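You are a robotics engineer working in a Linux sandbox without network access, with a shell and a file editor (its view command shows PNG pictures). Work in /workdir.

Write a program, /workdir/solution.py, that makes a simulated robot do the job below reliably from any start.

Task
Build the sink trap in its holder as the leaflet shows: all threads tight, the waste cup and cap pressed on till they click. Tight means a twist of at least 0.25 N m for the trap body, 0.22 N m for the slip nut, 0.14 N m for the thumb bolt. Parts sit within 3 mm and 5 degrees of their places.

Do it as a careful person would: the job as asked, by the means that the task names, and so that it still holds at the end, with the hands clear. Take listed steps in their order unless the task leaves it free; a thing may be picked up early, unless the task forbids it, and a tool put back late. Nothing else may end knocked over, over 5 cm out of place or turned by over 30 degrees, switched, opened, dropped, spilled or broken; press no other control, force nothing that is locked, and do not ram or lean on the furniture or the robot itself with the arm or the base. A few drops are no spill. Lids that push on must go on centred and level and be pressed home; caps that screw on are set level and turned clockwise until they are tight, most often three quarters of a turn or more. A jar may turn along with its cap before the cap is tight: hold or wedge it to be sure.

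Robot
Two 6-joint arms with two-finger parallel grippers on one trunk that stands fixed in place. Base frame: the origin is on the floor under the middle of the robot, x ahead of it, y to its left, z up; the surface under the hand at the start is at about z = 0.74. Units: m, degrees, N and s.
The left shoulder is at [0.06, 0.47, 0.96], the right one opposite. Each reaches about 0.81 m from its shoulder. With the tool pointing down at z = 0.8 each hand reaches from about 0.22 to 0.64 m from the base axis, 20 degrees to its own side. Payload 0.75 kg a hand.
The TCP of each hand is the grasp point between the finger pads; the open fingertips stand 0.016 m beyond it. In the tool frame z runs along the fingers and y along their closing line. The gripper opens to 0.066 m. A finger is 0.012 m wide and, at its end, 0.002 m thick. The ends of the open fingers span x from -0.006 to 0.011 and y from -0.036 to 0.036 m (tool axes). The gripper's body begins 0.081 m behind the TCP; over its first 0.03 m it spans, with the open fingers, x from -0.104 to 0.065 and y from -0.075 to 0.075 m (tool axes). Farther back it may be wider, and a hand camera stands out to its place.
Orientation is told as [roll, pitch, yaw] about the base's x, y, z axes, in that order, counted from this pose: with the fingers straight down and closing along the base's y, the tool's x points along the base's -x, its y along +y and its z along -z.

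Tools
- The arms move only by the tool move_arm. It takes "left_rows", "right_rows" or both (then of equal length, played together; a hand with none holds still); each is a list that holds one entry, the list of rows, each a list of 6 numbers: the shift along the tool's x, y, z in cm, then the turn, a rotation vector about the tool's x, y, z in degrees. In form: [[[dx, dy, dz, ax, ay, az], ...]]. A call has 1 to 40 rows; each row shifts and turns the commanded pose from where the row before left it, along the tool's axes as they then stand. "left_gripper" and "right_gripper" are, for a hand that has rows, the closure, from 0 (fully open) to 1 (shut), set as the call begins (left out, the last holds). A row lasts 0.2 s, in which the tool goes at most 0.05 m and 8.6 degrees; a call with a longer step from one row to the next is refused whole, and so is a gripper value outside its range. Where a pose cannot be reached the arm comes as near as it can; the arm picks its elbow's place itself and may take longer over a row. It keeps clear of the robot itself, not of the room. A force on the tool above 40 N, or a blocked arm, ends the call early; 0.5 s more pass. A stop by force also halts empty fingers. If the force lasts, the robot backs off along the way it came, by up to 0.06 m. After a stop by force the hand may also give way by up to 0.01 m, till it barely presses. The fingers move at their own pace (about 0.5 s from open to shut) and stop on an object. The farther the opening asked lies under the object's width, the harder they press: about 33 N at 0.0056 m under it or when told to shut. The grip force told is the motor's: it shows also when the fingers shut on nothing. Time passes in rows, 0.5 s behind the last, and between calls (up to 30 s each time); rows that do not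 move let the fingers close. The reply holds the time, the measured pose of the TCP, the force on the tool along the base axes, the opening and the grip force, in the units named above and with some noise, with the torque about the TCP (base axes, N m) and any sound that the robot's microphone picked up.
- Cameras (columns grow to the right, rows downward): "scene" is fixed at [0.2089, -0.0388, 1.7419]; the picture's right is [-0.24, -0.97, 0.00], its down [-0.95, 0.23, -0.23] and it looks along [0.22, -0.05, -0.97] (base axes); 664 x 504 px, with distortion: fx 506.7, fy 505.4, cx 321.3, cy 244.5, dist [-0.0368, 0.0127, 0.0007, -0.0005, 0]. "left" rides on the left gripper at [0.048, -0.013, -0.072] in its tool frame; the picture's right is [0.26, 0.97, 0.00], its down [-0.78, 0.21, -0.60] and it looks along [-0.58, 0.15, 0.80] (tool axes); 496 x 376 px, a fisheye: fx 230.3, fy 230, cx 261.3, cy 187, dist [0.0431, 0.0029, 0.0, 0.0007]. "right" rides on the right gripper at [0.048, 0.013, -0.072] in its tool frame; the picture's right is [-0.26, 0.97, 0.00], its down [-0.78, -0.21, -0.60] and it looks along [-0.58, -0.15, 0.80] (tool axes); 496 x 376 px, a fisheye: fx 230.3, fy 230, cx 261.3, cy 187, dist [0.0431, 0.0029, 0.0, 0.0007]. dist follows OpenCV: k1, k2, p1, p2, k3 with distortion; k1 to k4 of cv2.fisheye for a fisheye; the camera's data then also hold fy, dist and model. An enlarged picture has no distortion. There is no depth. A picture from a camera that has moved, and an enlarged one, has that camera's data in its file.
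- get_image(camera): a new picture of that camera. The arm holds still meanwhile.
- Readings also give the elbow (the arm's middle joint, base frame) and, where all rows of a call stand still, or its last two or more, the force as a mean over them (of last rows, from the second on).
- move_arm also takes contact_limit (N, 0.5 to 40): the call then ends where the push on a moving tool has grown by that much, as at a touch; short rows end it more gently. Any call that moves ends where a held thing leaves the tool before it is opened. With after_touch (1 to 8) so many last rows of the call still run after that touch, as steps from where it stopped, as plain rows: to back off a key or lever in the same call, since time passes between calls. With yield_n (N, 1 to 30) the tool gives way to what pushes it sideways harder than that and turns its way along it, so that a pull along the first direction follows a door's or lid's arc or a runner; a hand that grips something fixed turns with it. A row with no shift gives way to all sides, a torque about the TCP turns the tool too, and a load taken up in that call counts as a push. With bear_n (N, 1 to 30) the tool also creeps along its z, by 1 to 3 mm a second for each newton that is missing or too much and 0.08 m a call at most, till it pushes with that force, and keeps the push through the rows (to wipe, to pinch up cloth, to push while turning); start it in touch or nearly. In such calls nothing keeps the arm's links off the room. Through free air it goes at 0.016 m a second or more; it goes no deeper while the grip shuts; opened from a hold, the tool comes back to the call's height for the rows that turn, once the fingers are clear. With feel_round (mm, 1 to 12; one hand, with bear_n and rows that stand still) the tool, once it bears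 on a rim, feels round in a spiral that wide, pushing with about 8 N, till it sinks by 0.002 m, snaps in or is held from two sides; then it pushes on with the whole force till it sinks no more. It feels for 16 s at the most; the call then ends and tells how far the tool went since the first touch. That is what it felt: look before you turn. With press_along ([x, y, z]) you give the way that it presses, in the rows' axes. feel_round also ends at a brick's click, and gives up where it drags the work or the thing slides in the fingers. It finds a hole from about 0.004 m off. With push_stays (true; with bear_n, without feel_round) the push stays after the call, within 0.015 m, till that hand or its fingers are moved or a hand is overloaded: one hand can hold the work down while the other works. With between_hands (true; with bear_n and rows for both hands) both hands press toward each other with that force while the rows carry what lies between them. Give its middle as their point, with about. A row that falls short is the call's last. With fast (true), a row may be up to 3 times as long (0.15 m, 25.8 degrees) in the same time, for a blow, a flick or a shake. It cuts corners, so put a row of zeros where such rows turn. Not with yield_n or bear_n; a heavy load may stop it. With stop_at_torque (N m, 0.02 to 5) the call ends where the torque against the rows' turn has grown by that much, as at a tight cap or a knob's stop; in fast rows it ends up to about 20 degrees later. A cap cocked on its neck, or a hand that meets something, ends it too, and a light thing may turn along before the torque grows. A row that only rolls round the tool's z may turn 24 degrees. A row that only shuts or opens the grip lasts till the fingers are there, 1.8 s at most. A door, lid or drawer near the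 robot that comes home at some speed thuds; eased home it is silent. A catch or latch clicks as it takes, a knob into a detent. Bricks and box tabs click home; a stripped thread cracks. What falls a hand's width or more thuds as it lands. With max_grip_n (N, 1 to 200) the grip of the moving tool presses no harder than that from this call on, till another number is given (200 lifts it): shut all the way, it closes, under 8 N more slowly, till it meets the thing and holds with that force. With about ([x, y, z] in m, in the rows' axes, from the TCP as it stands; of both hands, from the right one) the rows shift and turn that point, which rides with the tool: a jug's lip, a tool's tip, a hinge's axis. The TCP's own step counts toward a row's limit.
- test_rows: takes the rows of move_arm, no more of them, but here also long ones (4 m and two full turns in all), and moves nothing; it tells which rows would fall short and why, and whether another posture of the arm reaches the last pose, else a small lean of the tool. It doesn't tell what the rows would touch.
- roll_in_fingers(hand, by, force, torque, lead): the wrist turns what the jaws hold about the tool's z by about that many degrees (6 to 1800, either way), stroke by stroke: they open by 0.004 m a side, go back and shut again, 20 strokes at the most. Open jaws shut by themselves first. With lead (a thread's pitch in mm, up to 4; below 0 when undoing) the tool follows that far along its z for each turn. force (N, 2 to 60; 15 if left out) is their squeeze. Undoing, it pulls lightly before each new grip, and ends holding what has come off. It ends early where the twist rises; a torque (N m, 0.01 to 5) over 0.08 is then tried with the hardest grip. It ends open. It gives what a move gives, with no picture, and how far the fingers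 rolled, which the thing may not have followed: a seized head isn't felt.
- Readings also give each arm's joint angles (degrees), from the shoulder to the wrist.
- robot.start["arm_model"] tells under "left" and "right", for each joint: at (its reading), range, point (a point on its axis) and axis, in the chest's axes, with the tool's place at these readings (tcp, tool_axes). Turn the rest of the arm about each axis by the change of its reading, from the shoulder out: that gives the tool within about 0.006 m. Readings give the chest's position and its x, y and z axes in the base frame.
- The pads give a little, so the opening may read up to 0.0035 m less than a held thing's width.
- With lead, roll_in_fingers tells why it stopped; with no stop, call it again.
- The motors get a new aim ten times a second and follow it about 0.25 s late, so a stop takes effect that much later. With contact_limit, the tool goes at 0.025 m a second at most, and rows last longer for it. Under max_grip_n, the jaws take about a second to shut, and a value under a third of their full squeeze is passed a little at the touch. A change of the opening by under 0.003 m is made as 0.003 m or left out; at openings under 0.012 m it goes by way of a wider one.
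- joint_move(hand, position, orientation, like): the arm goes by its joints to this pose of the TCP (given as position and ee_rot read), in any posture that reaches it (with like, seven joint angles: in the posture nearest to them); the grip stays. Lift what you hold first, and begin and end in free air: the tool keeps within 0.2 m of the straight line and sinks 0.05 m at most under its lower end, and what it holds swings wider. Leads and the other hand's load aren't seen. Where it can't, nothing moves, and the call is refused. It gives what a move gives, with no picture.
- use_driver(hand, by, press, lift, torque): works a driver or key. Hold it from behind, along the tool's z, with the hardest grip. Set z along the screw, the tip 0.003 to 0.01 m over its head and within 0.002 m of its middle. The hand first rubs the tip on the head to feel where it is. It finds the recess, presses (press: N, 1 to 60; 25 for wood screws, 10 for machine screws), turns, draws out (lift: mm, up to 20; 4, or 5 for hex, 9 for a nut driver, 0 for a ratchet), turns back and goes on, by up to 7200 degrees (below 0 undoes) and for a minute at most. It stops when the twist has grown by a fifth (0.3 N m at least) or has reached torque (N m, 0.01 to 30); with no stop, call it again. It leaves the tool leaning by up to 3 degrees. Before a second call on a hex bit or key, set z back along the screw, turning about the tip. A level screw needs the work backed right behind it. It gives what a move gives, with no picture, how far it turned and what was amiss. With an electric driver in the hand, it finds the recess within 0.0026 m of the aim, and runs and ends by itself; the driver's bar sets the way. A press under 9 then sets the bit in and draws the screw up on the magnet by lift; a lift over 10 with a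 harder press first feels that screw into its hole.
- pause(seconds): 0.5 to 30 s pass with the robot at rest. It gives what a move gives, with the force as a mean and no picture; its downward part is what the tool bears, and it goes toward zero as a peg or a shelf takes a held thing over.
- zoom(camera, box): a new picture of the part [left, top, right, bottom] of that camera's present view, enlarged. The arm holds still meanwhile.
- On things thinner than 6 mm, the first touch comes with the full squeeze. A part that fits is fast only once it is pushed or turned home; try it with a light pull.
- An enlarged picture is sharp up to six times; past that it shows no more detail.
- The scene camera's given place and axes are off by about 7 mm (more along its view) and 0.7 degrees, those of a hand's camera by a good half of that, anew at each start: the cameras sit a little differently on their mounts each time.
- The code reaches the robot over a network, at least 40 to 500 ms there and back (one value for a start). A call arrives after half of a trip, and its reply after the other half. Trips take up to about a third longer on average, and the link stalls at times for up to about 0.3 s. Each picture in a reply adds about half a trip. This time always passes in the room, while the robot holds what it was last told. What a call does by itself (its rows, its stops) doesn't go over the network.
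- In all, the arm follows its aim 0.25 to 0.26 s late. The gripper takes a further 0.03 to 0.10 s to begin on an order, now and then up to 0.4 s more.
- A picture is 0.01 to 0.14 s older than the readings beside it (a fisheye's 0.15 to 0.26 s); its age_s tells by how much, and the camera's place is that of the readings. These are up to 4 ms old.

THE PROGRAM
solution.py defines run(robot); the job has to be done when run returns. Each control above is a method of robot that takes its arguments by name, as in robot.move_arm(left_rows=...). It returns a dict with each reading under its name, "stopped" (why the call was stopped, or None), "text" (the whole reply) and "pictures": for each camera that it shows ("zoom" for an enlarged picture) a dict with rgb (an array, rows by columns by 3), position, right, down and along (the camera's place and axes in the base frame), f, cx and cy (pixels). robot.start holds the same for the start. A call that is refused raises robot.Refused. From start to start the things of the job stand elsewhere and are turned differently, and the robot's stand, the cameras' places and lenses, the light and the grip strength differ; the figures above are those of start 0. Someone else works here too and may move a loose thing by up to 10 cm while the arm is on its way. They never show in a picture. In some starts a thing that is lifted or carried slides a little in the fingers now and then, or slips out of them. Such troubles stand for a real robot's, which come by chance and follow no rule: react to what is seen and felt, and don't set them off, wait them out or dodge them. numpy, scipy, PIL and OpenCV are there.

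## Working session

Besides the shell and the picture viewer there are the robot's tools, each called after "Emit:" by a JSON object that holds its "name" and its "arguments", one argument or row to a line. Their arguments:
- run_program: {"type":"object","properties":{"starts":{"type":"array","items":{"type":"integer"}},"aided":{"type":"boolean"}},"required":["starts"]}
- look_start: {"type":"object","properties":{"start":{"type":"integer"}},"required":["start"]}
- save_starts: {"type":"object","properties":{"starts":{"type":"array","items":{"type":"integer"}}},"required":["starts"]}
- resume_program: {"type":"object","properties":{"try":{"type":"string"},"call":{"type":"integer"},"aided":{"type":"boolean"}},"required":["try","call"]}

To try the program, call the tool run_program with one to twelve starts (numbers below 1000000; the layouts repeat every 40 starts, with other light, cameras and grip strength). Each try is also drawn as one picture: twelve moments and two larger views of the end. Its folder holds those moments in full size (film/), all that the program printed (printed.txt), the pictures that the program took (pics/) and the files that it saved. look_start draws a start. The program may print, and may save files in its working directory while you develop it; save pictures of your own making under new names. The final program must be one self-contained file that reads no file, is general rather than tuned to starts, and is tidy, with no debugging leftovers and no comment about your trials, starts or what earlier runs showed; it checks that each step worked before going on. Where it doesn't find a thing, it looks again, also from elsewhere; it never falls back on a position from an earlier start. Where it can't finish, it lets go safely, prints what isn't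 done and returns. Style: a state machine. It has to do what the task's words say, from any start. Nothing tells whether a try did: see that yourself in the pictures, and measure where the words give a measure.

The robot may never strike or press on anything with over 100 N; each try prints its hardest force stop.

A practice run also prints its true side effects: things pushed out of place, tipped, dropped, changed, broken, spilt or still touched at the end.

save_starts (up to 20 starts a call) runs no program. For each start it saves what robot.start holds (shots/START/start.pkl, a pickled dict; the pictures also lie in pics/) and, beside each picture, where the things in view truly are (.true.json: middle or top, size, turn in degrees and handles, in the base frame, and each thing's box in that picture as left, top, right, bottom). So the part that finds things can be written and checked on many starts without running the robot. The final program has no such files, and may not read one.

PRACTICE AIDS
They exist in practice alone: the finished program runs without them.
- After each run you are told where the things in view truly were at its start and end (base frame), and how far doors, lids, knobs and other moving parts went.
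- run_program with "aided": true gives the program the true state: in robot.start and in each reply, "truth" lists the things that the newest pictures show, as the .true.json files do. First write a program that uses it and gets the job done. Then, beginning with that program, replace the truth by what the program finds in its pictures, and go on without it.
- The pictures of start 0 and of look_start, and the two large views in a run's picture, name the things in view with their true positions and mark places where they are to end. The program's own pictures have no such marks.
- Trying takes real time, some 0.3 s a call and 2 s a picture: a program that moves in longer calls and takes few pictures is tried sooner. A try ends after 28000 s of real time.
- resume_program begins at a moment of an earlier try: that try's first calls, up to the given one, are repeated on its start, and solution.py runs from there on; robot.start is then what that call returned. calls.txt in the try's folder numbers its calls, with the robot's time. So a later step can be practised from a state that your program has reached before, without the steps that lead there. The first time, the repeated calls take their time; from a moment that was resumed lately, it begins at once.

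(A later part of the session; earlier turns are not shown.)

```bash
cd /workdir; ls; wc -l src/*; cat mk.py
```

```text
T.pkl
build.py
dev
last.sh
mk.py
mont.py
old
pics
runs
shots
solution.py
src
start0
tab.py
tab2.py
test
  189 src/a_geometry.py
  240 src/b_shapes.py
  280 src/c_vision.py
  284 src/d_arm.py
  159 src/e_parts.py
  252 src/f_seeing.py
   75 src/g_looking.py
  218 src/h_planning.py
 1697 total
import sys
pre='''def print(*a): open('out.txt','a').write(' '.join(str(x) for x in a)+'\\n')
'''
src=''.join(open(f'/workdir/src/{f}.py').read() for f in sys.argv[1:])
open('/workdir/solution.py','w').write(src+'\n'+pre)
```

```bash
cd /workdir; cat src/a_geometry.py src/b_shapes.py
```

```text
"""Builds the sink trap in its holder, part by part, in the order of the leaflet.

The scene camera finds the board and the loose parts. Each part is then picked and put in under
the eye of a hand camera: outline models are fitted to its pictures, which also tells where the
soft arm really is. The state machine in `Job` runs the steps and recovers from setbacks.

Lengths are metres and angles radians, except in the tables, which are in millimetres and degrees.
Poses are 4 x 4 matrices. A twist is a rotation vector followed by a translation.
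"""
from dataclasses import dataclass
from functools import cache, cached_property, partial
from itertools import permutations, product

import cv2
import numpy as np

MM = 1e-3
DEG = np.pi / 180
UP = np.array([0.0, 0.0, 1.0])


class Setback(Exception):
    """A step did not go as planned."""


# ---------------------------------------------------------------------------------------- geometry

def shift(x=0.0, y=0.0, z=0.0):
    """A translation; array arguments give a stack of them."""
    offset = np.stack(np.broadcast_arrays(x, y, z), -1)
    pose = np.tile(np.eye(4), offset.shape[:-1] + (1, 1))
    pose[..., :3, 3] = offset
    return pose


def rotation(axis, angle):
    """A turn about a coordinate axis; an array of angles gives a stack of them."""
    i, j = (axis + 1) % 3, (axis + 2) % 3
    pose = np.tile(np.eye(4), np.shape(angle) + (1, 1))
    pose[..., i, i] = pose[..., j, j] = np.cos(angle)
    pose[..., j, i] = np.sin(angle)
    pose[..., i, j] = -np.sin(angle)
    return pose


rx, ry, rz = (partial(rotation, axis) for axis in range(3))
inverse = np.linalg.inv


def norm(vectors):
    return np.linalg.norm(vectors, axis=-1)


def unit(vectors):
    return vectors / (norm(vectors)[..., None] + 1e-12)


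def wrap(angle):
    return (angle + np.pi) % (2 * np.pi) - np.pi


def circle(count):
    return np.arange(count) * 2 * np.pi / count


def apply(pose, points):
    """Points (or one point) carried by a pose (or by a stack of poses)."""
    if np.ndim(points) == 1:
        return pose[..., :3, :3] @ points + pose[..., :3, 3]
    return points @ np.swapaxes(pose[..., :3, :3], -1, -2) + pose[..., None, :3, 3]


def twisted(pose, twist, pivot=None):
    """The pose turned about the pivot (its own origin by default) and then shifted."""
    pivot = pose[:3, 3] if pivot is None else pivot
    motion = np.eye(4)
    motion[:3, :3] = cv2.Rodrigues(np.array(twist[:3], float))[0]
    motion[:3, 3] = pivot - motion[:3, :3] @ pivot + twist[3:]
    return motion @ pose


def twist_between(start, end):
    turn = end[:3, :3] @ start[:3, :3].T
    axis = np.array([turn[2, 1] - turn[1, 2], turn[0, 2] - turn[2, 0], turn[1, 0] - turn[0, 1]]) / 2
    return np.r_[unit(axis) * np.arctan2(norm(axis), (np.trace(turn) - 1) / 2), end[:3, 3] - start[:3, 3]]


def lever(arm):
    """Carries a twist over to a point that lies `arm` from its pivot."""
    matrix = np.eye(6)
    matrix[3:, :3] = np.cross(np.eye(3), arm).T
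    return matrix


def yaw_of(pose):
    return np.arctan2(pose[1, 0] - pose[0, 1], pose[0, 0] + pose[1, 1])


def tilt_of(pose):
    return np.arccos(np.clip(pose[..., 2, 2], -1, 1))


def raised(pose, height):
    return shift(z=height) @ pose


def backed(tool, distance):
    return tool @ shift(z=-distance)


def spun_like(pose, other):
    """The pose turned about its own z axis to come nearest to the other."""
    return pose @ rz(yaw_of(inverse(pose) @ other))


# -------------------------------------------------------------------------------------- kinematics

SHOULDERS = {"left": np.array([0.06, 0.47, 0.9601]), "right": np.array([0.06, -0.47, 0.9601])}
JOINT_SIGNS = {"left": np.array([-1, 1, 1, -1, 1, -1]), "right": np.ones(6)}
JOINT_AXES = (2, 1, 1, 0, 1, 0)
ELBOW_OFFSET, UPPER_ARM, FOREARM, HAND = 0.05955, 0.3, 0.3, 0.1998
LINK_MASSES = np.array([0.0, 0.79, 0.32, 0.41, 0.115, 0.6])
LINK_CENTRES = np.array([(0, 0, 0), (20, 0, 260), (105, 0, 0), (-49, 7, 0), (47, 0, 11), (110, 0, 15)]) * MM
POINTING_DOWN = ry(np.pi)
FLANGE = shift(x=HAND) @ ry(np.pi / 2)
PAD = np.array([3.6, 0.0, 12.0]) * MM  # the point between the fingertips that holds a part


def link_frames(side, joints):
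    """The frames of the six links, each with its origin on its joint's axis."""
    q = np.moveaxis(joints, -1, 0)
    frames = [shift(*SHOULDERS[side]) @ rz(q[0])]
    for step in (ry(q[1]), shift(ELBOW_OFFSET, 0, UPPER_ARM) @ ry(q[2] - np.pi / 2),
                 shift(x=FOREARM) @ rx(q[3]), ry(q[4]), rx(q[5])):
        frames.append(frames[-1] @ step)
    return frames


def forward(side, joints):
    return link_frames(side, joints)[-1] @ FLANGE


def backward(side, tool):
    """Joint angles with the elbow up and the wrist bent down; NaN where the pose is out of reach."""
    wrist = tool[..., :3, 3] - HAND * tool[..., :3, 2] - SHOULDERS[side]
    reach, upper = norm(wrist), np.hypot(ELBOW_OFFSET, UPPER_ARM)
    crank = np.arctan2(ELBOW_OFFSET, UPPER_ARM)
    with np.errstate(invalid="ignore"):
        lift = np.arccos((upper ** 2 + reach ** 2 - FOREARM ** 2) / (2 * upper * reach))
        elbow = np.arccos((reach ** 2 - upper ** 2 - FOREARM ** 2) / (2 * upper * FOREARM)) + crank
    waist = np.arctan2(wrist[..., 1], wrist[..., 0])
    shoulder = np.arctan2(norm(wrist[..., :2]), wrist[..., 2]) - lift - crank
    m = ry(np.pi / 2 - shoulder - elbow) @ rz(-waist) @ tool @ ry(-np.pi / 2)
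    return np.stack([waist, shoulder, elbow, np.arctan2(m[..., 1, 0], -m[..., 2, 0]),
                     np.arccos(np.clip(m[..., 0, 0], -1, 1)), np.arctan2(m[..., 0, 1], m[..., 0, 2])], -1)


def jacobian(side, joints, point):
    """The twist of the hand about a point for a unit turn of each joint."""
    frames = link_frames(side, joints)
    axes = np.array([frame[:3, axis] for frame, axis in zip(frames, JOINT_AXES)])
    return np.c_[axes, np.cross(axes, point - np.array(frames)[:, :3, 3])].T


def gravity_torques(side, joints):
    frames = link_frames(side, joints)
    moments = [mass * apply(frame, centre) for frame, centre, mass in zip(frames, LINK_CENTRES, LINK_MASSES)]
    torques = [(np.cross(sum(moments[j:]) - LINK_MASSES[j:].sum() * frame[..., :3, 3], -9.81 * UP)
                * frame[..., :3, axis]).sum(-1) for j, (frame, axis) in enumerate(zip(frames, JOINT_AXES))]
    return np.stack(torques, -1)


def strain(joints):
    """How awkward a posture is: 0 if easy, infinite if stretched, singular or near a joint's end."""
    waist, shoulder, elbow, roll, bend, spin = np.moveaxis(np.asarray(joints) / DEG, -1, 0)
    allowed = ((abs(waist) < 120) & (shoulder > -70) & (shoulder < 66) & (elbow > 28) & (elbow < 165)
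               & (abs(roll) < 162) & (bend > 17) & (bend < 118) & (abs(spin) < 163))
    excess = [(62 - elbow) / 14, (32 - bend) / 10, (abs(roll) - 90) / 50, (abs(spin) - 130) / 40]
    return np.where(allowed, (np.maximum(excess, 0) ** 2).sum(0), np.inf)


def hand_pose(heading, pitch, flip=0.0):
    """The tool with its pad at the origin, leaning by `pitch` to point along `heading`.

    The hand camera rides on the low side, or on the high side with a flip of half a turn.
    """
    return rz(heading) @ ry(-pitch) @ POINTING_DOWN @ rz(flip) @ shift(*-PAD)


# ------------------------------------------------------------------------------------------ shapes

def rim(radius, z, ripple=0.0, count=72):
    """Points and tangents of a level circle, with twelve flutes if it has a ripple."""
    angle = circle(count) + np.pi / count
    phase = (angle * 6 / np.pi) % 1 - 0.5
    out = np.c_[np.cos(angle), np.sin(angle), 0 * angle]
    points = out * (radius + ripple * (4 * abs(phase) - 1))[:, None] + z * UP
    return points, unit(np.cross(UP, out) * radius + out * (ripple * np.sign(phase) * 24 / np.pi)[:, None])


def frame_line(x0, x1, y0, y1, radius, z, count):
    """Points and tangents of a level rectangle with round corners."""
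    centres = [(x1 - radius, y1 - radius, z), (x0 + radius, y1 - radius, z),
               (x0 + radius, y0 + radius, z), (x1 - radius, y0 + radius, z)]
    points, outs = [], []
    for k, centre in enumerate(centres):
        angle = (k + np.r_[0.17, 0.5, 0.83, np.ones(count)]) * np.pi / 2
        along = np.r_[0, 0, 0, (np.arange(count) + 0.5) / count]
        outs.append(np.c_[np.cos(angle), np.sin(angle), 0 * angle])
        points.append(centre + radius * outs[-1] + np.outer(along, np.subtract(centres[(k + 1) % 4], centre)))
    return np.vstack(points), np.cross(UP, np.vstack(outs))


def square(half, radius, z, count):
    return frame_line(-half, half, -half, half, radius, z, count)


def convex_faces(corners):
    """The planes (normal, distance) that bound the convex hull of a few points."""
    corners = np.array(corners, float)
    a, b, c = corners[np.indices((len(corners),) * 3).reshape(3, -1)]
    normals = unit(np.cross(b - a, c - a))
    planes = np.c_[normals, (normals * a).sum(1)]
    outer = (norm(normals) > 0.5) & ((corners @ normals.T).max(0) < planes[:, 3] + 1e-6)
    return np.unique(planes[outer].round(4), axis=0)


class Shape:
    """A rigid model in millimetres: the edges that show in a picture and the solids behind them.

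    lines: (points, tangents) of sharp edges; flanks: (radius, z0, z1) of round walls seen in profile;
    tubes: (bore, radius, z0, z1); boxes: (x0, x1, y0, y1, z0, z1); hulls: planes; kids: (pose, Shape).
    """

    def __init__(self, lines=(), flanks=(), tubes=(), boxes=(), hulls=(), kids=()):
        self.points = np.vstack([np.zeros((0, 3))] + [points for points, _ in lines]) * MM
        self.tangents = np.vstack([np.zeros((0, 3))] + [tangents for _, tangents in lines])
        self.labels = np.repeat(np.arange(len(lines)), [len(points) for points, _ in lines])
        self.flanks = np.reshape(flanks, (-1, 3)) * MM
        self.tubes = np.reshape(tubes, (-1, 4)) * MM
        self.boxes = np.reshape(boxes, (-1, 3, 2)) * MM
        self.hulls = [planes * (1, 1, 1, MM) for planes in hulls]
        self.hulls += [np.c_[np.r_[-np.eye(3), np.eye(3)], np.r_[-box[:, 0], box[:, 1]]] for box in self.boxes]
        self.kids = kids

    @cached_property
    def skin(self):
        """Points all over the round solids."""
        rings = [rim(radius, z, count=36)[0] for _, radius, z0, z1 in self.tubes
                 for z in np.linspace(z0, z1, 2 + int((z1 - z0) / (6 * MM)))]
        return np.vstack(rings + [apply(pose, kid.skin) for pose, kid in self.kids])

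    @cached_property
    def core(self):
        """A few points within the walls: wherever they show in a picture, the part's colour does."""
        return np.vstack([rim((bore + radius) / 2, (z0 + z1) / 2, count=12)[0] for bore, radius, z0, z1 in self.tubes])

    @cached_property
    def bounds(self):
        corners = np.vstack([self.skin if len(self.tubes) else np.zeros((0, 3)), *self.boxes.transpose(0, 2, 1)])
        return corners.min(0), corners.max(0)

    @cached_property
    def filled(self):
        """The shape without its bores."""
        return Shape(tubes=self.tubes * (0, 1, 1, 1) / MM, kids=self.kids)

    def edges(self, eye):
        """Points, tangents and line labels of all the edges, for a camera at `eye`."""
        points, tangents, labels = [self.points], [self.tangents], [self.labels]
        for radius, z0, z1 in self.flanks:
            heights = np.linspace(z0, z1, max(3, round((z1 - z0) / (1.5 * MM))))
            for side in (1, -1):
                angle = np.arctan2(eye[1], eye[0]) + side * np.arccos(radius / max(radius, norm(eye[:2])))
                points.append(np.outer(heights, UP) + (radius * np.cos(angle), radius * np.sin(angle), 0))
                tangents.append(np.tile(UP, (len(heights), 1)))
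                labels.append(np.full(len(heights), 20 + len(labels)))
        for pose, kid in self.kids:
            kid_points, kid_tangents, kid_labels = kid.edges(apply(inverse(pose), eye))
            points.append(apply(pose, kid_points))
            tangents.append(kid_tangents @ pose[:3, :3].T)
            labels.append(kid_labels + 40)
        return np.vstack(points), np.vstack(tangents), np.concatenate(labels)

    def hides(self, points, eye, inset=0.25 * MM):
        """Which of the points lie behind a solid, seen from `eye`."""
        rays = eye - points + 1e-9
        bore, radius, z0, z1 = self.tubes.T[:, :, None]
        ends = np.sort([(z0 + inset - points[:, 2]) / rays[:, 2], (z1 - inset - points[:, 2]) / rays[:, 2]], 0)
        enter, leave = np.maximum(ends[0], 0), np.minimum(ends[1], 1)
        a, b, c = ((u[:, :2] * v[:, :2]).sum(1) for u, v in ((rays, rays), (rays, points), (points, points)))
        nearest, first, last = ((a * t + 2 * b) * t + c for t in (np.clip(-b / a, enter, leave), enter, leave))
        hidden = ((enter < leave) & (nearest < (radius - inset) ** 2)
                  & (np.maximum(first, last) > (bore + inset) ** 2)).any(0)
        for planes in self.hulls:
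            slope = planes[:, :3] @ rays.T + 1e-12
            cross = (planes[:, 3:] - inset - planes[:, :3] @ points.T) / slope
            hidden |= np.where(slope < 0, cross, 0).max(0, initial=0) < np.where(slope > 0, cross, 1).min(0, initial=1)
        for pose, kid in self.kids:
            hidden |= kid.hides(apply(inverse(pose), points), apply(inverse(pose), eye), inset)
        return hidden

    def distance(self, points):
        """Signed distance of the points from the solids."""
        x, y, z = points.T
        radial = np.hypot(x, y)
        gaps = [(np.maximum(radial - radius, bore - radial), np.maximum(z0 - z, z - z1))
                for bore, radius, z0, z1 in self.tubes]
        gaps += [[np.maximum(low - v, v - high) for v, (low, high) in zip((x, y, z), box)] for box in self.boxes]
        distances = [np.sqrt((np.maximum(gap, 0) ** 2).sum(0)) + np.minimum(np.max(gap, 0), 0) for gap in gaps]
        return np.min(distances + [kid.distance(apply(inverse(pose), points)) for pose, kid in self.kids], 0)


@dataclass(eq=False)
class Thing:
    name: str
    shape: Shape
    pose: np.ndarray


def rims(*sizes):
    return [rim(*size) for size in sizes]


TABLE_TOP = 0.74
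BOARD_TOP = TABLE_TOP + 8 * MM
BOARD_OUTLINE = (-175, 105, -265, 265)  # about the holder's place on it
RING_STANDS = ((-45, 125), (-45, -125))
BOARD = Shape(
    lines=[frame_line(*BOARD_OUTLINE, 15, z, 150) for z in (0, -7)],
    boxes=[(-174, 104, -264, 264, -8, 0)])
BOARD_FITTINGS = Shape(boxes=[(-137, -121, -58, -42, 0, 14)] + [
    (x - dx, x + dx, y - dy, y + dy, 0, 7.5) for x, y in RING_STANDS for dx, dy in ((31, 3), (3, 31))])
HOLDER = Shape(
    lines=[square(65, 6, 9.8, 50), square(30.5, 10, 28.1, 20), square(30.5, 10, 9.8, 20),
           square(24.5, 3, 28.1, 16), square(22.7, 1, 9.8, 16)],
    boxes=[(-64.5, 64.5, -64.5, 64.5, 0, 9.8), (22.7, 30.5, -28, 28, 9.8, 26), (-30.5, -22.7, -28, 28, 9.8, 26),
           (-28, 28, 22.7, 30.5, 9.8, 26), (-28, 28, -30.5, -22.7, 9.8, 26)])
ROBOT_STAND = Shape(boxes=[(-300, 200, -700, 700, 600, 830), (-50, 170, 380, 560, 830, 1010),
                           (-50, 170, -560, -380, 830, 1010)])
LEAFLET = Shape(lines=[frame_line(0, 297, -210, 210, 0.5, 0, 80)], boxes=[(0, 297, -210, 210, -12, -1)])
LEAFLET_PLACE = shift(145 * MM, 0, -7 * MM) @ ry(-63 * DEG)

SEDIMENT_CUP = Shape(
    lines=rims((21, 56), (22.65, 56), (28, 22.2, 0.5), (28, 44, 0.5)) + [square(21.3, 4, 0, 12)],
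    flanks=[(24, 45.5, 53.5), (28.35, 23, 42.5)],
    tubes=[(21, 27.5, 22.2, 44), (21, 24, 44, 55), (21, 22.65, 55, 56), (0, 21, 0, 22.2)],
    boxes=[(-21.3, 21.3, -19.3, 19.3, 0, 22.2), (-19.3, 19.3, -21.3, 21.3, 0, 22.2)])
SEALING_RING = Shape(lines=rims((24.5, 0), (24.5, 3.8), (28.5, 0), (28.5, 3.8)), tubes=[(24.5, 28.5, 0, 3.8)])
OUTLET = Shape(lines=rims((15.3, 57.8), (13, 57.8)), flanks=[(15.3, 30.5, 55.5)], tubes=[(13, 15.3, 26, 57.8)])
TRAP_BODY = Shape(
    lines=rims((28.5, 0), (25.3, 0), (28.5, 53.5), (26.5, 55.5), (19, 68), (16.3, 68)),
    flanks=[(28.5, 1.5, 52.5), (20, 57.5, 65.5)],
    tubes=[(25.3, 28.5, 0, 53.5), (16.3, 26.5, 52, 55.5), (16.3, 20, 55.5, 67), (16.3, 19, 67, 68)],
    kids=[(shift(z=36 * MM) @ ry(np.pi / 2), OUTLET)])
DIP_TUBE = Shape(
    lines=rims((12.9, 0), (14.6, 0), (16, 1.5), (16, 93.5), (14.6, 95), (12.9, 95)),
    flanks=[(16, 2.5, 92.5)],
    tubes=[(12.9, 16, 1.5, 93.5), (12.9, 14.6, 0, 95)])
RED_WASHER = Shape(lines=rims((17.2, 0), (17.2, 7), (20, 0), (20, 7)), tubes=[(17.2, 20, 0, 7)])
SLIP_NUT = Shape(
    lines=rims((24.1, 0, 0.5), (24.1, 20, 0.5), (16.1, 20, 0.25), (20.5, 0)),
    flanks=[(24.45, 1.5, 18.5)],
    tubes=[(20.5, 23.6, 0, 20), (16.35, 21, 17, 20)])
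WASTE_CUP = Shape(
    lines=rims((19.8, 0), (28.5, 15.2), (28.5, 38), (22.6, 41), (20.5, 41)),
    flanks=[(19.8, 1.5, 12.5), (28.5, 15.5, 36.5)],
    tubes=[(16, 19.8, 0, 15.2), (20.5, 28.5, 15.2, 38), (20.5, 22.6, 38, 41), (0, 22, 15, 18)])
STRAINER = Shape(
    lines=rims((30, 17), (18.3, 17), (30, 15), (19, 0)),
    flanks=[(19, 1.5, 13.5)],
    tubes=[(18.3, 30, 15, 17), (18.3, 19, 0, 15), (0, 19, 0, 2)])
THUMB_BOLT = Shape(
    lines=[rim(*size, count=32) for size in ((9.6, 12), (9.6, 40), (8, 42), (2, 0))],
    flanks=[(9.6, 12.5, 38.5), (2.9, 2.5, 9.5)],
    tubes=[(0, 9.6, 12, 40), (0, 8, 40, 42), (0, 2.9, 1, 12)])
WASTE_CAP = Shape(
    lines=rims((21, 0), (21, 11.2)),
    flanks=[(21, 1.5, 8.5)],
    tubes=[(0, 21, 0, 11.2), (0, 15, 11.2, 12.5), (0, 6, 12.5, 13.8)])

FINGER_FACES = convex_faces([
    (-1, 0, 16), (8, 0, 16), (-1, 3, 16), (8, 3, 16), (-24.5, 6.5, -48), (31.5, 6.5, -48), (-7, 13.4, -12),
    (14.3, 13.4, -12), (-14, 27, -40), (21, 27, -40), (-20, 7, -81), (27, 7, -81), (-18, 26, -81), (25, 26, -81)])


def gripper_shape(width):
    finger = FINGER_FACES + np.outer(FINGER_FACES[:, 1] * width / 2 / MM + 1, (0, 0, 0, 1))
    return Shape(hulls=[finger, finger * (1, -1, 1, 1)], boxes=[(-22, 24, -75, 75, -115, -81)])


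# Balls (x, y, z, radius) that stand in for the hand when paths are checked.
FINGER_BALLS = np.array([
    (-1, 0.5, 16, 0), (8, 0.5, 16, 0), (-1, 3, 16, 0), (8, 3, 16, 0), (-1, 4.5, 5, 3.5), (8, 4.5, 5, 3.5),
    (-3.5, 7.5, -7, 5.5), (11, 7.5, -7, 5.5), (-7, 12, -23, 8.5), (14, 12, -23, 8.5),
    (-11, 18, -43, 13), (18, 18, -43, 13), (-8, 19, -66, 15), (15, 19, -66, 15)]) * MM
PALM_BALLS = np.array(
    [(x, y, -97, 26) for x in (-8, 10) for y in (-58, -20, 20, 58)]
    + [(x, y, z, 26) for x in (-88, -52) for y in (-10, 10) for z in (-96, -124)]
    + [(50, y, z, 22) for y in (-16, 16) for z in (-78, -102)]
    + [(0, 0, z, 46) for z in (-140, -175, -210)]) * MM
LINK_RADIUS = 50 * MM


def hand_balls(width):
    finger = FINGER_BALLS + (0, width / 2, 0, 0)
    return np.vstack([finger, finger * (1, -1, 1, 1), PALM_BALLS])


def link_balls(side, joints):
    """Centres of the balls along the forearm and the upper arm."""
    frames = link_frames(side, joints)
    along = np.linspace(0.15, 1, 6)[:, None]
    return np.concatenate([apply(frames[2], (1 - along) * (FOREARM, 0, 0)),
                           apply(frames[1], along[2:] * (ELBOW_OFFSET, 0, UPPER_ARM))], -2)


class Balls:
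    """A shape made of balls, for distances alone."""

    def __init__(self, centres, radii):
        self.centres, self.radii = centres, radii
        self.bounds = (centres - radii[:, None]).min(0), (centres + radii[:, None]).max(0)

    def distance(self, points):
        squares = (points ** 2).sum(1)[:, None] - 2 * points @ self.centres.T + (self.centres ** 2).sum(1)
        return (np.sqrt(abs(squares)) - self.radii).min(1)
```

```bash
cd /workdir; cat src/c_vision.py
```

```text
# ------------------------------------------------------------------------------------------ vision

RANDOM = np.random.default_rng(0)
EDGE_BINS = 8


class View:
    """A picture without distortion, and the pose of the camera that took it."""

    def __init__(self, rgb, focal, centre, pose):
        self.rgb = np.ascontiguousarray(rgb)
        self.focal, self.centre, self.pose = focal, np.array(centre, float), pose
        self.size = np.array(self.rgb.shape[1::-1])

    @classmethod
    def of(cls, picture):
        left, _, right = np.linalg.svd(np.array([picture[axis] for axis in ("right", "down", "along")]).T)
        pose = shift(*picture["position"])
        pose[:3, :3] = left @ right
        return cls(picture["rgb"], picture["f"], (picture["cx"], picture["cy"]), pose)

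    @property
    def eye(self):
        return self.pose[:3, 3]

    @property
    def projection(self):
        """Turns a direction in the base frame into homogeneous pixels."""
        lens = np.array([[self.focal, 0, self.centre[0]], [0, self.focal, self.centre[1]], [0, 0, 1]])
        return lens @ self.pose[:3, :3].T

    def pixels(self, points):
        """Where the points show; those behind the camera come to lie far outside the picture."""
        image = (points - self.eye) @ self.projection.T
        return np.where(image[..., 2:] > 5 * MM, image[..., :2] / np.maximum(image[..., 2:], 5 * MM), -1e4)

    def shows(self, pixels, border=5):
        return ((pixels > border) & (pixels < self.size - border)).all(-1)

    def on_level(self, pixels, z):
        rays = np.c_[pixels, np.ones(len(pixels))] @ inverse(self.projection).T
        return self.eye + rays * (z - self.eye[2]) / rays[:, 2:]

    def normals(self, points, tangents):
        along = unit(self.pixels(points + 0.1 * MM * tangents) - self.pixels(points))
        return np.c_[along[:, 1], -along[:, 0]]

    def motion(self, points, pivot):
        """How the points move in the picture for each component of a twist about the pivot."""
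        axes = self.pose[:3, :3].T
        local = (points - self.eye) @ axes.T
        depth = np.maximum(local[:, 2, None, None], 5 * MM)
        slide = self.focal * (axes[:2] - local[:, :2, None] / depth * axes[2]) / depth
        return np.concatenate([np.cross((points - pivot)[:, None], slide), slide], 2)

    @cached_property
    def colours(self):
        return self.rgb.astype(np.float32)

    def profiles(self, pixels, normals, offsets):
        """The colours along short lines across an edge, averaged along it."""
        lines = pixels[:, None] + offsets[:, None] * normals[:, None]
        along = normals[:, None, ::-1] * (-1, 1)
        return sum(cv2.remap(self.colours, (lines + step * along).astype(np.float32), None, cv2.INTER_CUBIC,
                             borderMode=cv2.BORDER_REPLICATE) for step in range(-2, 3)) / 5

    def edges_near(self, pixels, normals, reach):
        """Offsets and strengths of the four clearest edges within `reach` pixels along each normal."""
        offsets = np.arange(-reach - 1, reach + 1.01, 0.5)
        profiles = self.profiles(pixels, normals, offsets)
        slope = norm(profiles[:, 3:] - profiles[:, :-3]) / 1.5
        before, here, after = slope[:, :-2], slope[:, 1:-1], slope[:, 2:]
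        strength = np.where((here > before) & (here >= after), here, 0)
        place = offsets[1:-4] + 0.75 + 0.25 * (before - after) / np.minimum(before - 2 * here + after, -1e-6)
        best = np.argsort(-strength, 1)[:, :4]
        return np.take_along_axis(place, best, 1), np.take_along_axis(strength, best, 1)

    @cached_property
    def grain(self):
        """The strength of the edges that noise alone makes."""
        angles = circle(300)
        spots = RANDOM.uniform(0.2, 0.8, (300, 2)) * self.size
        return 1.5 * np.percentile(self.edges_near(spots, np.c_[np.cos(angles), np.sin(angles)], 3)[1][:, 0], 25)

    @cached_property
    def masks(self):
        """Which pixels may show a thing of each colour."""
        red, green, blue = np.log(cv2.GaussianBlur(self.colours, (0, 0), 1.0).transpose(2, 0, 1) + 6)
        bright = np.maximum(np.maximum(red, green), blue)
        masks = {"blue": blue - red > 0.3, "red": red - green > 0.6,
                 "gold": (green - blue > 0.5) & (red - green < 0.6),
                 "black": bright < np.percentile(bright[::8, ::8], 80) - 0.75}
        masks["pale"] = ~(masks["blue"] | masks["red"] | masks["gold"])
        return masks

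    @cached_property
    def edge_map(self):
        """The edge pixels, and the direction across the edge at every pixel."""
        smooth = cv2.GaussianBlur(self.colours, (0, 0), 1.0)
        dx, dy = cv2.Sobel(smooth, cv2.CV_32F, 1, 0), cv2.Sobel(smooth, cv2.CV_32F, 0, 1)
        xx, yy, xy = (np.einsum("ijk,ijk->ij", a, b) for a, b in ((dx, dx), (dy, dy), (dx, dy)))
        angle, strength = np.arctan2(2 * xy, xx - yy) / 2, np.sqrt(xx + yy)
        slopes = [(strength * component(angle)).astype(np.int16) for component in (np.cos, np.sin)]
        return cv2.Canny(*slopes, 20, 36, L2gradient=True) > 0, angle

    @cached_property
    def edge_distances(self):
        """For each of a few directions, how far every pixel is from an edge that runs that way."""
        edges, angle = self.edge_map
        maps = []
        for direction in circle(EDGE_BINS) / 2:
            free = np.ones(edges.shape, np.uint8)
            free[edges] = abs(np.cos(angle[edges] - direction)) < 0.94
            maps.append(np.minimum(cv2.distanceTransform(free, cv2.DIST_L2, 3) * 4, 255).astype(np.uint8))
        return np.array(maps)

    def index(self, pixels):
        """Places of pixels (points, 2, ...) in the flattened picture."""
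        whole = np.rint(pixels).astype(np.int32)
        return whole[:, 1] * np.int32(self.size[0]) + whole[:, 0]

    def closeness(self, indices, normals, tolerance):
        """Over points (rows), the sum of: 1 on a matching edge, falling to 0 at `tolerance` pixels off."""
        bins = np.rint(np.arctan2(normals[:, 1], normals[:, 0]) / np.pi * EDGE_BINS).astype(np.int32) % EDGE_BINS
        distances = self.edge_distances.take(indices + bins[:, None] * np.int32(self.size.prod()), mode="clip")
        limit = np.uint8(min(4 * tolerance, 255))
        return len(normals) - np.minimum(distances, limit).sum(0, np.int32) / limit


def hidden(points, eye, things):
    mask = np.zeros(len(points), bool)
    for thing in things:
        back = inverse(thing.pose)
        mask[~mask] = thing.shape.hides(apply(back, points[~mask]), apply(back, eye))
    return mask


def outline(view, things, blockers, spacing):
    """Points and tangents of the things' edges that show in the view, and the index of their owners."""
    found = []
    for index, thing in enumerate(things):
        points, tangents, labels = thing.shape.edges(apply(inverse(thing.pose), view.eye))
        points = apply(thing.pose, points)
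        pixels = view.pixels(points)
        keep = np.flatnonzero(view.shows(pixels))
        cells = (pixels[keep] // spacing).astype(int) @ (1, 1000) + labels[keep] * 1000 ** 2
        keep = keep[np.unique(cells, return_index=True)[1]]
        found.append((points[keep], tangents[keep] @ thing.pose[:3, :3].T, np.full(len(keep), index)))
    points, tangents, owners = (np.concatenate(column) for column in zip(*found))
    keep = ~hidden(points, view.eye, [*things, *blockers])
    return points[keep], tangents[keep], owners[keep]


@dataclass
class Freedom:
    """A way in which some things may be off together: by the twist root @ (unit normal) about the pivot."""
    things: list
    pivot: np.ndarray
    root: np.ndarray

    @classmethod
    def within(cls, things, frame, degrees, millimetres):
        """Standard deviations about and along the axes of a frame."""
        sigmas = np.r_[np.broadcast_to(degrees, 3) * DEG, np.broadcast_to(millimetres, 3) * MM]
        return cls(things, frame[:3, 3], np.kron(np.eye(2), frame[:3, :3]) * sigmas)


class Fit:
    """Lays the outlines of things on the edges of a view, moving them within their freedoms.

    Earlier freedoms carry the later ones along. The things keep their poses; see `placed`.
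    """

    def __init__(self, view, things, blockers, freedoms):
        self.view, self.things, self.blockers, self.freedoms = view, things, blockers, freedoms
        self.state = np.zeros((len(freedoms), 6))
        self.spread = np.eye(self.state.size)
        self.owners, self.weights = np.zeros(0, int), np.zeros(0)

    def motion(self, thing, among=slice(None)):
        motion = np.eye(4)
        for freedom, state in list(zip(self.freedoms, self.state))[among][::-1]:
            if thing in freedom.things:
                motion = twisted(motion, freedom.root @ state, freedom.pivot)
        return motion

    def placed(self, thing, among=slice(None)):
        return self.motion(thing, among) @ thing.pose

    def sample(self, spacing):
        """Picks the edge points that show at present; they are kept in their owners' own frames."""
        things, blockers = ([Thing(t.name, t.shape, self.placed(t)) for t in group]
                            for group in (self.things, self.blockers))
        points, tangents, self.owners = outline(self.view, things, blockers, spacing)
        back = inverse(np.array([thing.pose for thing in things]))[self.owners]
        self.samples = back @ np.stack([np.c_[points, np.ones(len(points))], np.c_[tangents, 0 * self.owners]], 2)

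    def project(self):
        """Pixels and normals of the samples, and how they move with the state of each freedom."""
        poses = np.array([self.placed(thing) for thing in self.things])
        points, tangents = (poses[self.owners, :3] @ self.samples).transpose(2, 0, 1)
        motions = []
        for k, freedom in enumerate(self.freedoms):
            pivot = apply(self.motion(freedom.things[0], slice(k + 1)), freedom.pivot)
            moved = np.array([thing in freedom.things for thing in self.things])[self.owners]
            motions.append(self.view.motion(points, pivot) @ freedom.root * moved[:, None, None])
        return self.view.pixels(points), self.view.normals(points, tangents), motions

    def hunt(self, k, rounds=7, spacing=11, scale=1.0):
        """A coarse random search over one freedom that narrows round by round."""
        for step in range(rounds):
            if step % 3 == 0:
                self.sample(spacing)
            pixels, normals, motions = self.project()
            moved = np.flatnonzero(motions[k].any((1, 2)))
            if len(moved) < 4 or scale * np.percentile(norm(motions[k][moved]), 90) < 1:
                return
            trials = RANDOM.standard_normal((1200, 6), np.float32) * np.float32(scale) * self.freedoms[k].root.any(0)
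            trials[0] = 0
            motion = motions[k][moved].astype(np.float32)
            tolerance = max(2.5, 0.5 * scale * np.median(norm(motion)))
            spots = pixels[moved, :, None].astype(np.float32) + motion @ trials.T
            score = self.view.closeness(self.view.index(spots), normals[moved], tolerance)
            self.state[k] += trials[np.argsort(norm(self.state[k] + trials) ** 2 / 2 - score)[:8]].mean(0)
            scale *= 0.65

    def refine(self, spacing=4):
        """Least squares on the nearby edges, each weighted by how clear and how near it is."""
        self.sample(spacing)
        self.weights = np.zeros(len(self.owners))
        if not len(self.owners):
            return self
        for reach, sigma in ((5, 2.0), (3, 1.0), (3, 0.6)):
            pixels, normals, motions = self.project()
            slopes = np.einsum("nk,nkj->nj", normals, np.concatenate(motions, 2))
            offsets, strength = self.view.edges_near(pixels, normals, reach)
            clear = np.maximum(strength - self.view.grain, 0) / (strength + 3)
            step, gain = np.zeros(self.state.size), 1 / (6 * sigma ** 2)
            for _ in range(6):
                match = clear * np.exp(-((offsets - (slopes @ step)[:, None]) / sigma) ** 2 / 2)
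                match /= match.sum(1, keepdims=True) + 0.1
                self.weights = match.sum(1)
                self.spread = inverse(gain * (slopes.T * self.weights) @ slopes + np.eye(len(step)))
                step = self.spread @ (gain * slopes.T @ (match * offsets).sum(1) - self.state.ravel())
            self.state += step.reshape(-1, 6)
        return self

    def quality(self, things=None):
        """The share of the (given) things' outlines that lies on edges; 0 if hardly any is in view."""
        chosen = np.array([things is None or thing in things for thing in self.things])[self.owners]
        return self.weights[chosen].sum() / max(chosen.sum(), 20)


def finger_mount(view, mount, width):
    """The hand camera's true pose in the tool frame, from the fingers' straight edges; None if unseen."""
    lines = [((-0.86, 0, 16), (-24.5, 6.56, -48), np.linspace(0.04, 0.6, 16), -1),
             ((8, 3.04, 16), (14.3, 13.36, -12), np.linspace(0.06, 0.8, 12), 1),
             ((8, 0, 16), (-0.86, 0, 16), np.linspace(0.25, 0.75, 3), -1)]
    points, tangents = [], []
    for side in (1, -1):
        for start, end, along, bright_side in lines:
            start, end = (np.array([start, end]) * MM + (0, width / 2, 0)) * (1, side, 1)
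            points += list(start + np.outer(along, end - start))
            tangents += [unit(end - start) * side * bright_side] * len(along)
    points, tangents = np.array(points), np.array(tangents)
    prior = np.diag(1 / np.r_[[0.3 * DEG] * 3, [4 * MM] * 3] ** 2)
    view.pose, total = mount, np.zeros(6)
    for reach in (40, 25, 15, 8, 4, 3):
        normals, offsets = view.normals(points, tangents), np.arange(-reach - 2, reach + 2.01, 0.25)
        light = np.log(np.maximum(view.profiles(view.pixels(points), normals, offsets).max(2), 0) + 30)
        rise = light[:, 12:] - light[:, :-12]
        found, seen = offsets[6:-6][rise.argmax(1)], rise.max(1) > 0.2
        slopes, step = -np.einsum("nk,nkj->nj", normals, view.motion(points, view.eye)), np.zeros(6)
        for _ in range(8):
            weighted = slopes.T * seen / (1 + ((found - slopes @ step) * 5 / reach) ** 2)
            step = np.linalg.solve(weighted @ slopes + prior, weighted @ found - prior @ total)
        view.pose, total = twisted(view.pose, step), total + step
    return view.pose if np.mean(seen & (abs(found) < 1)) > 0.7 else None
```

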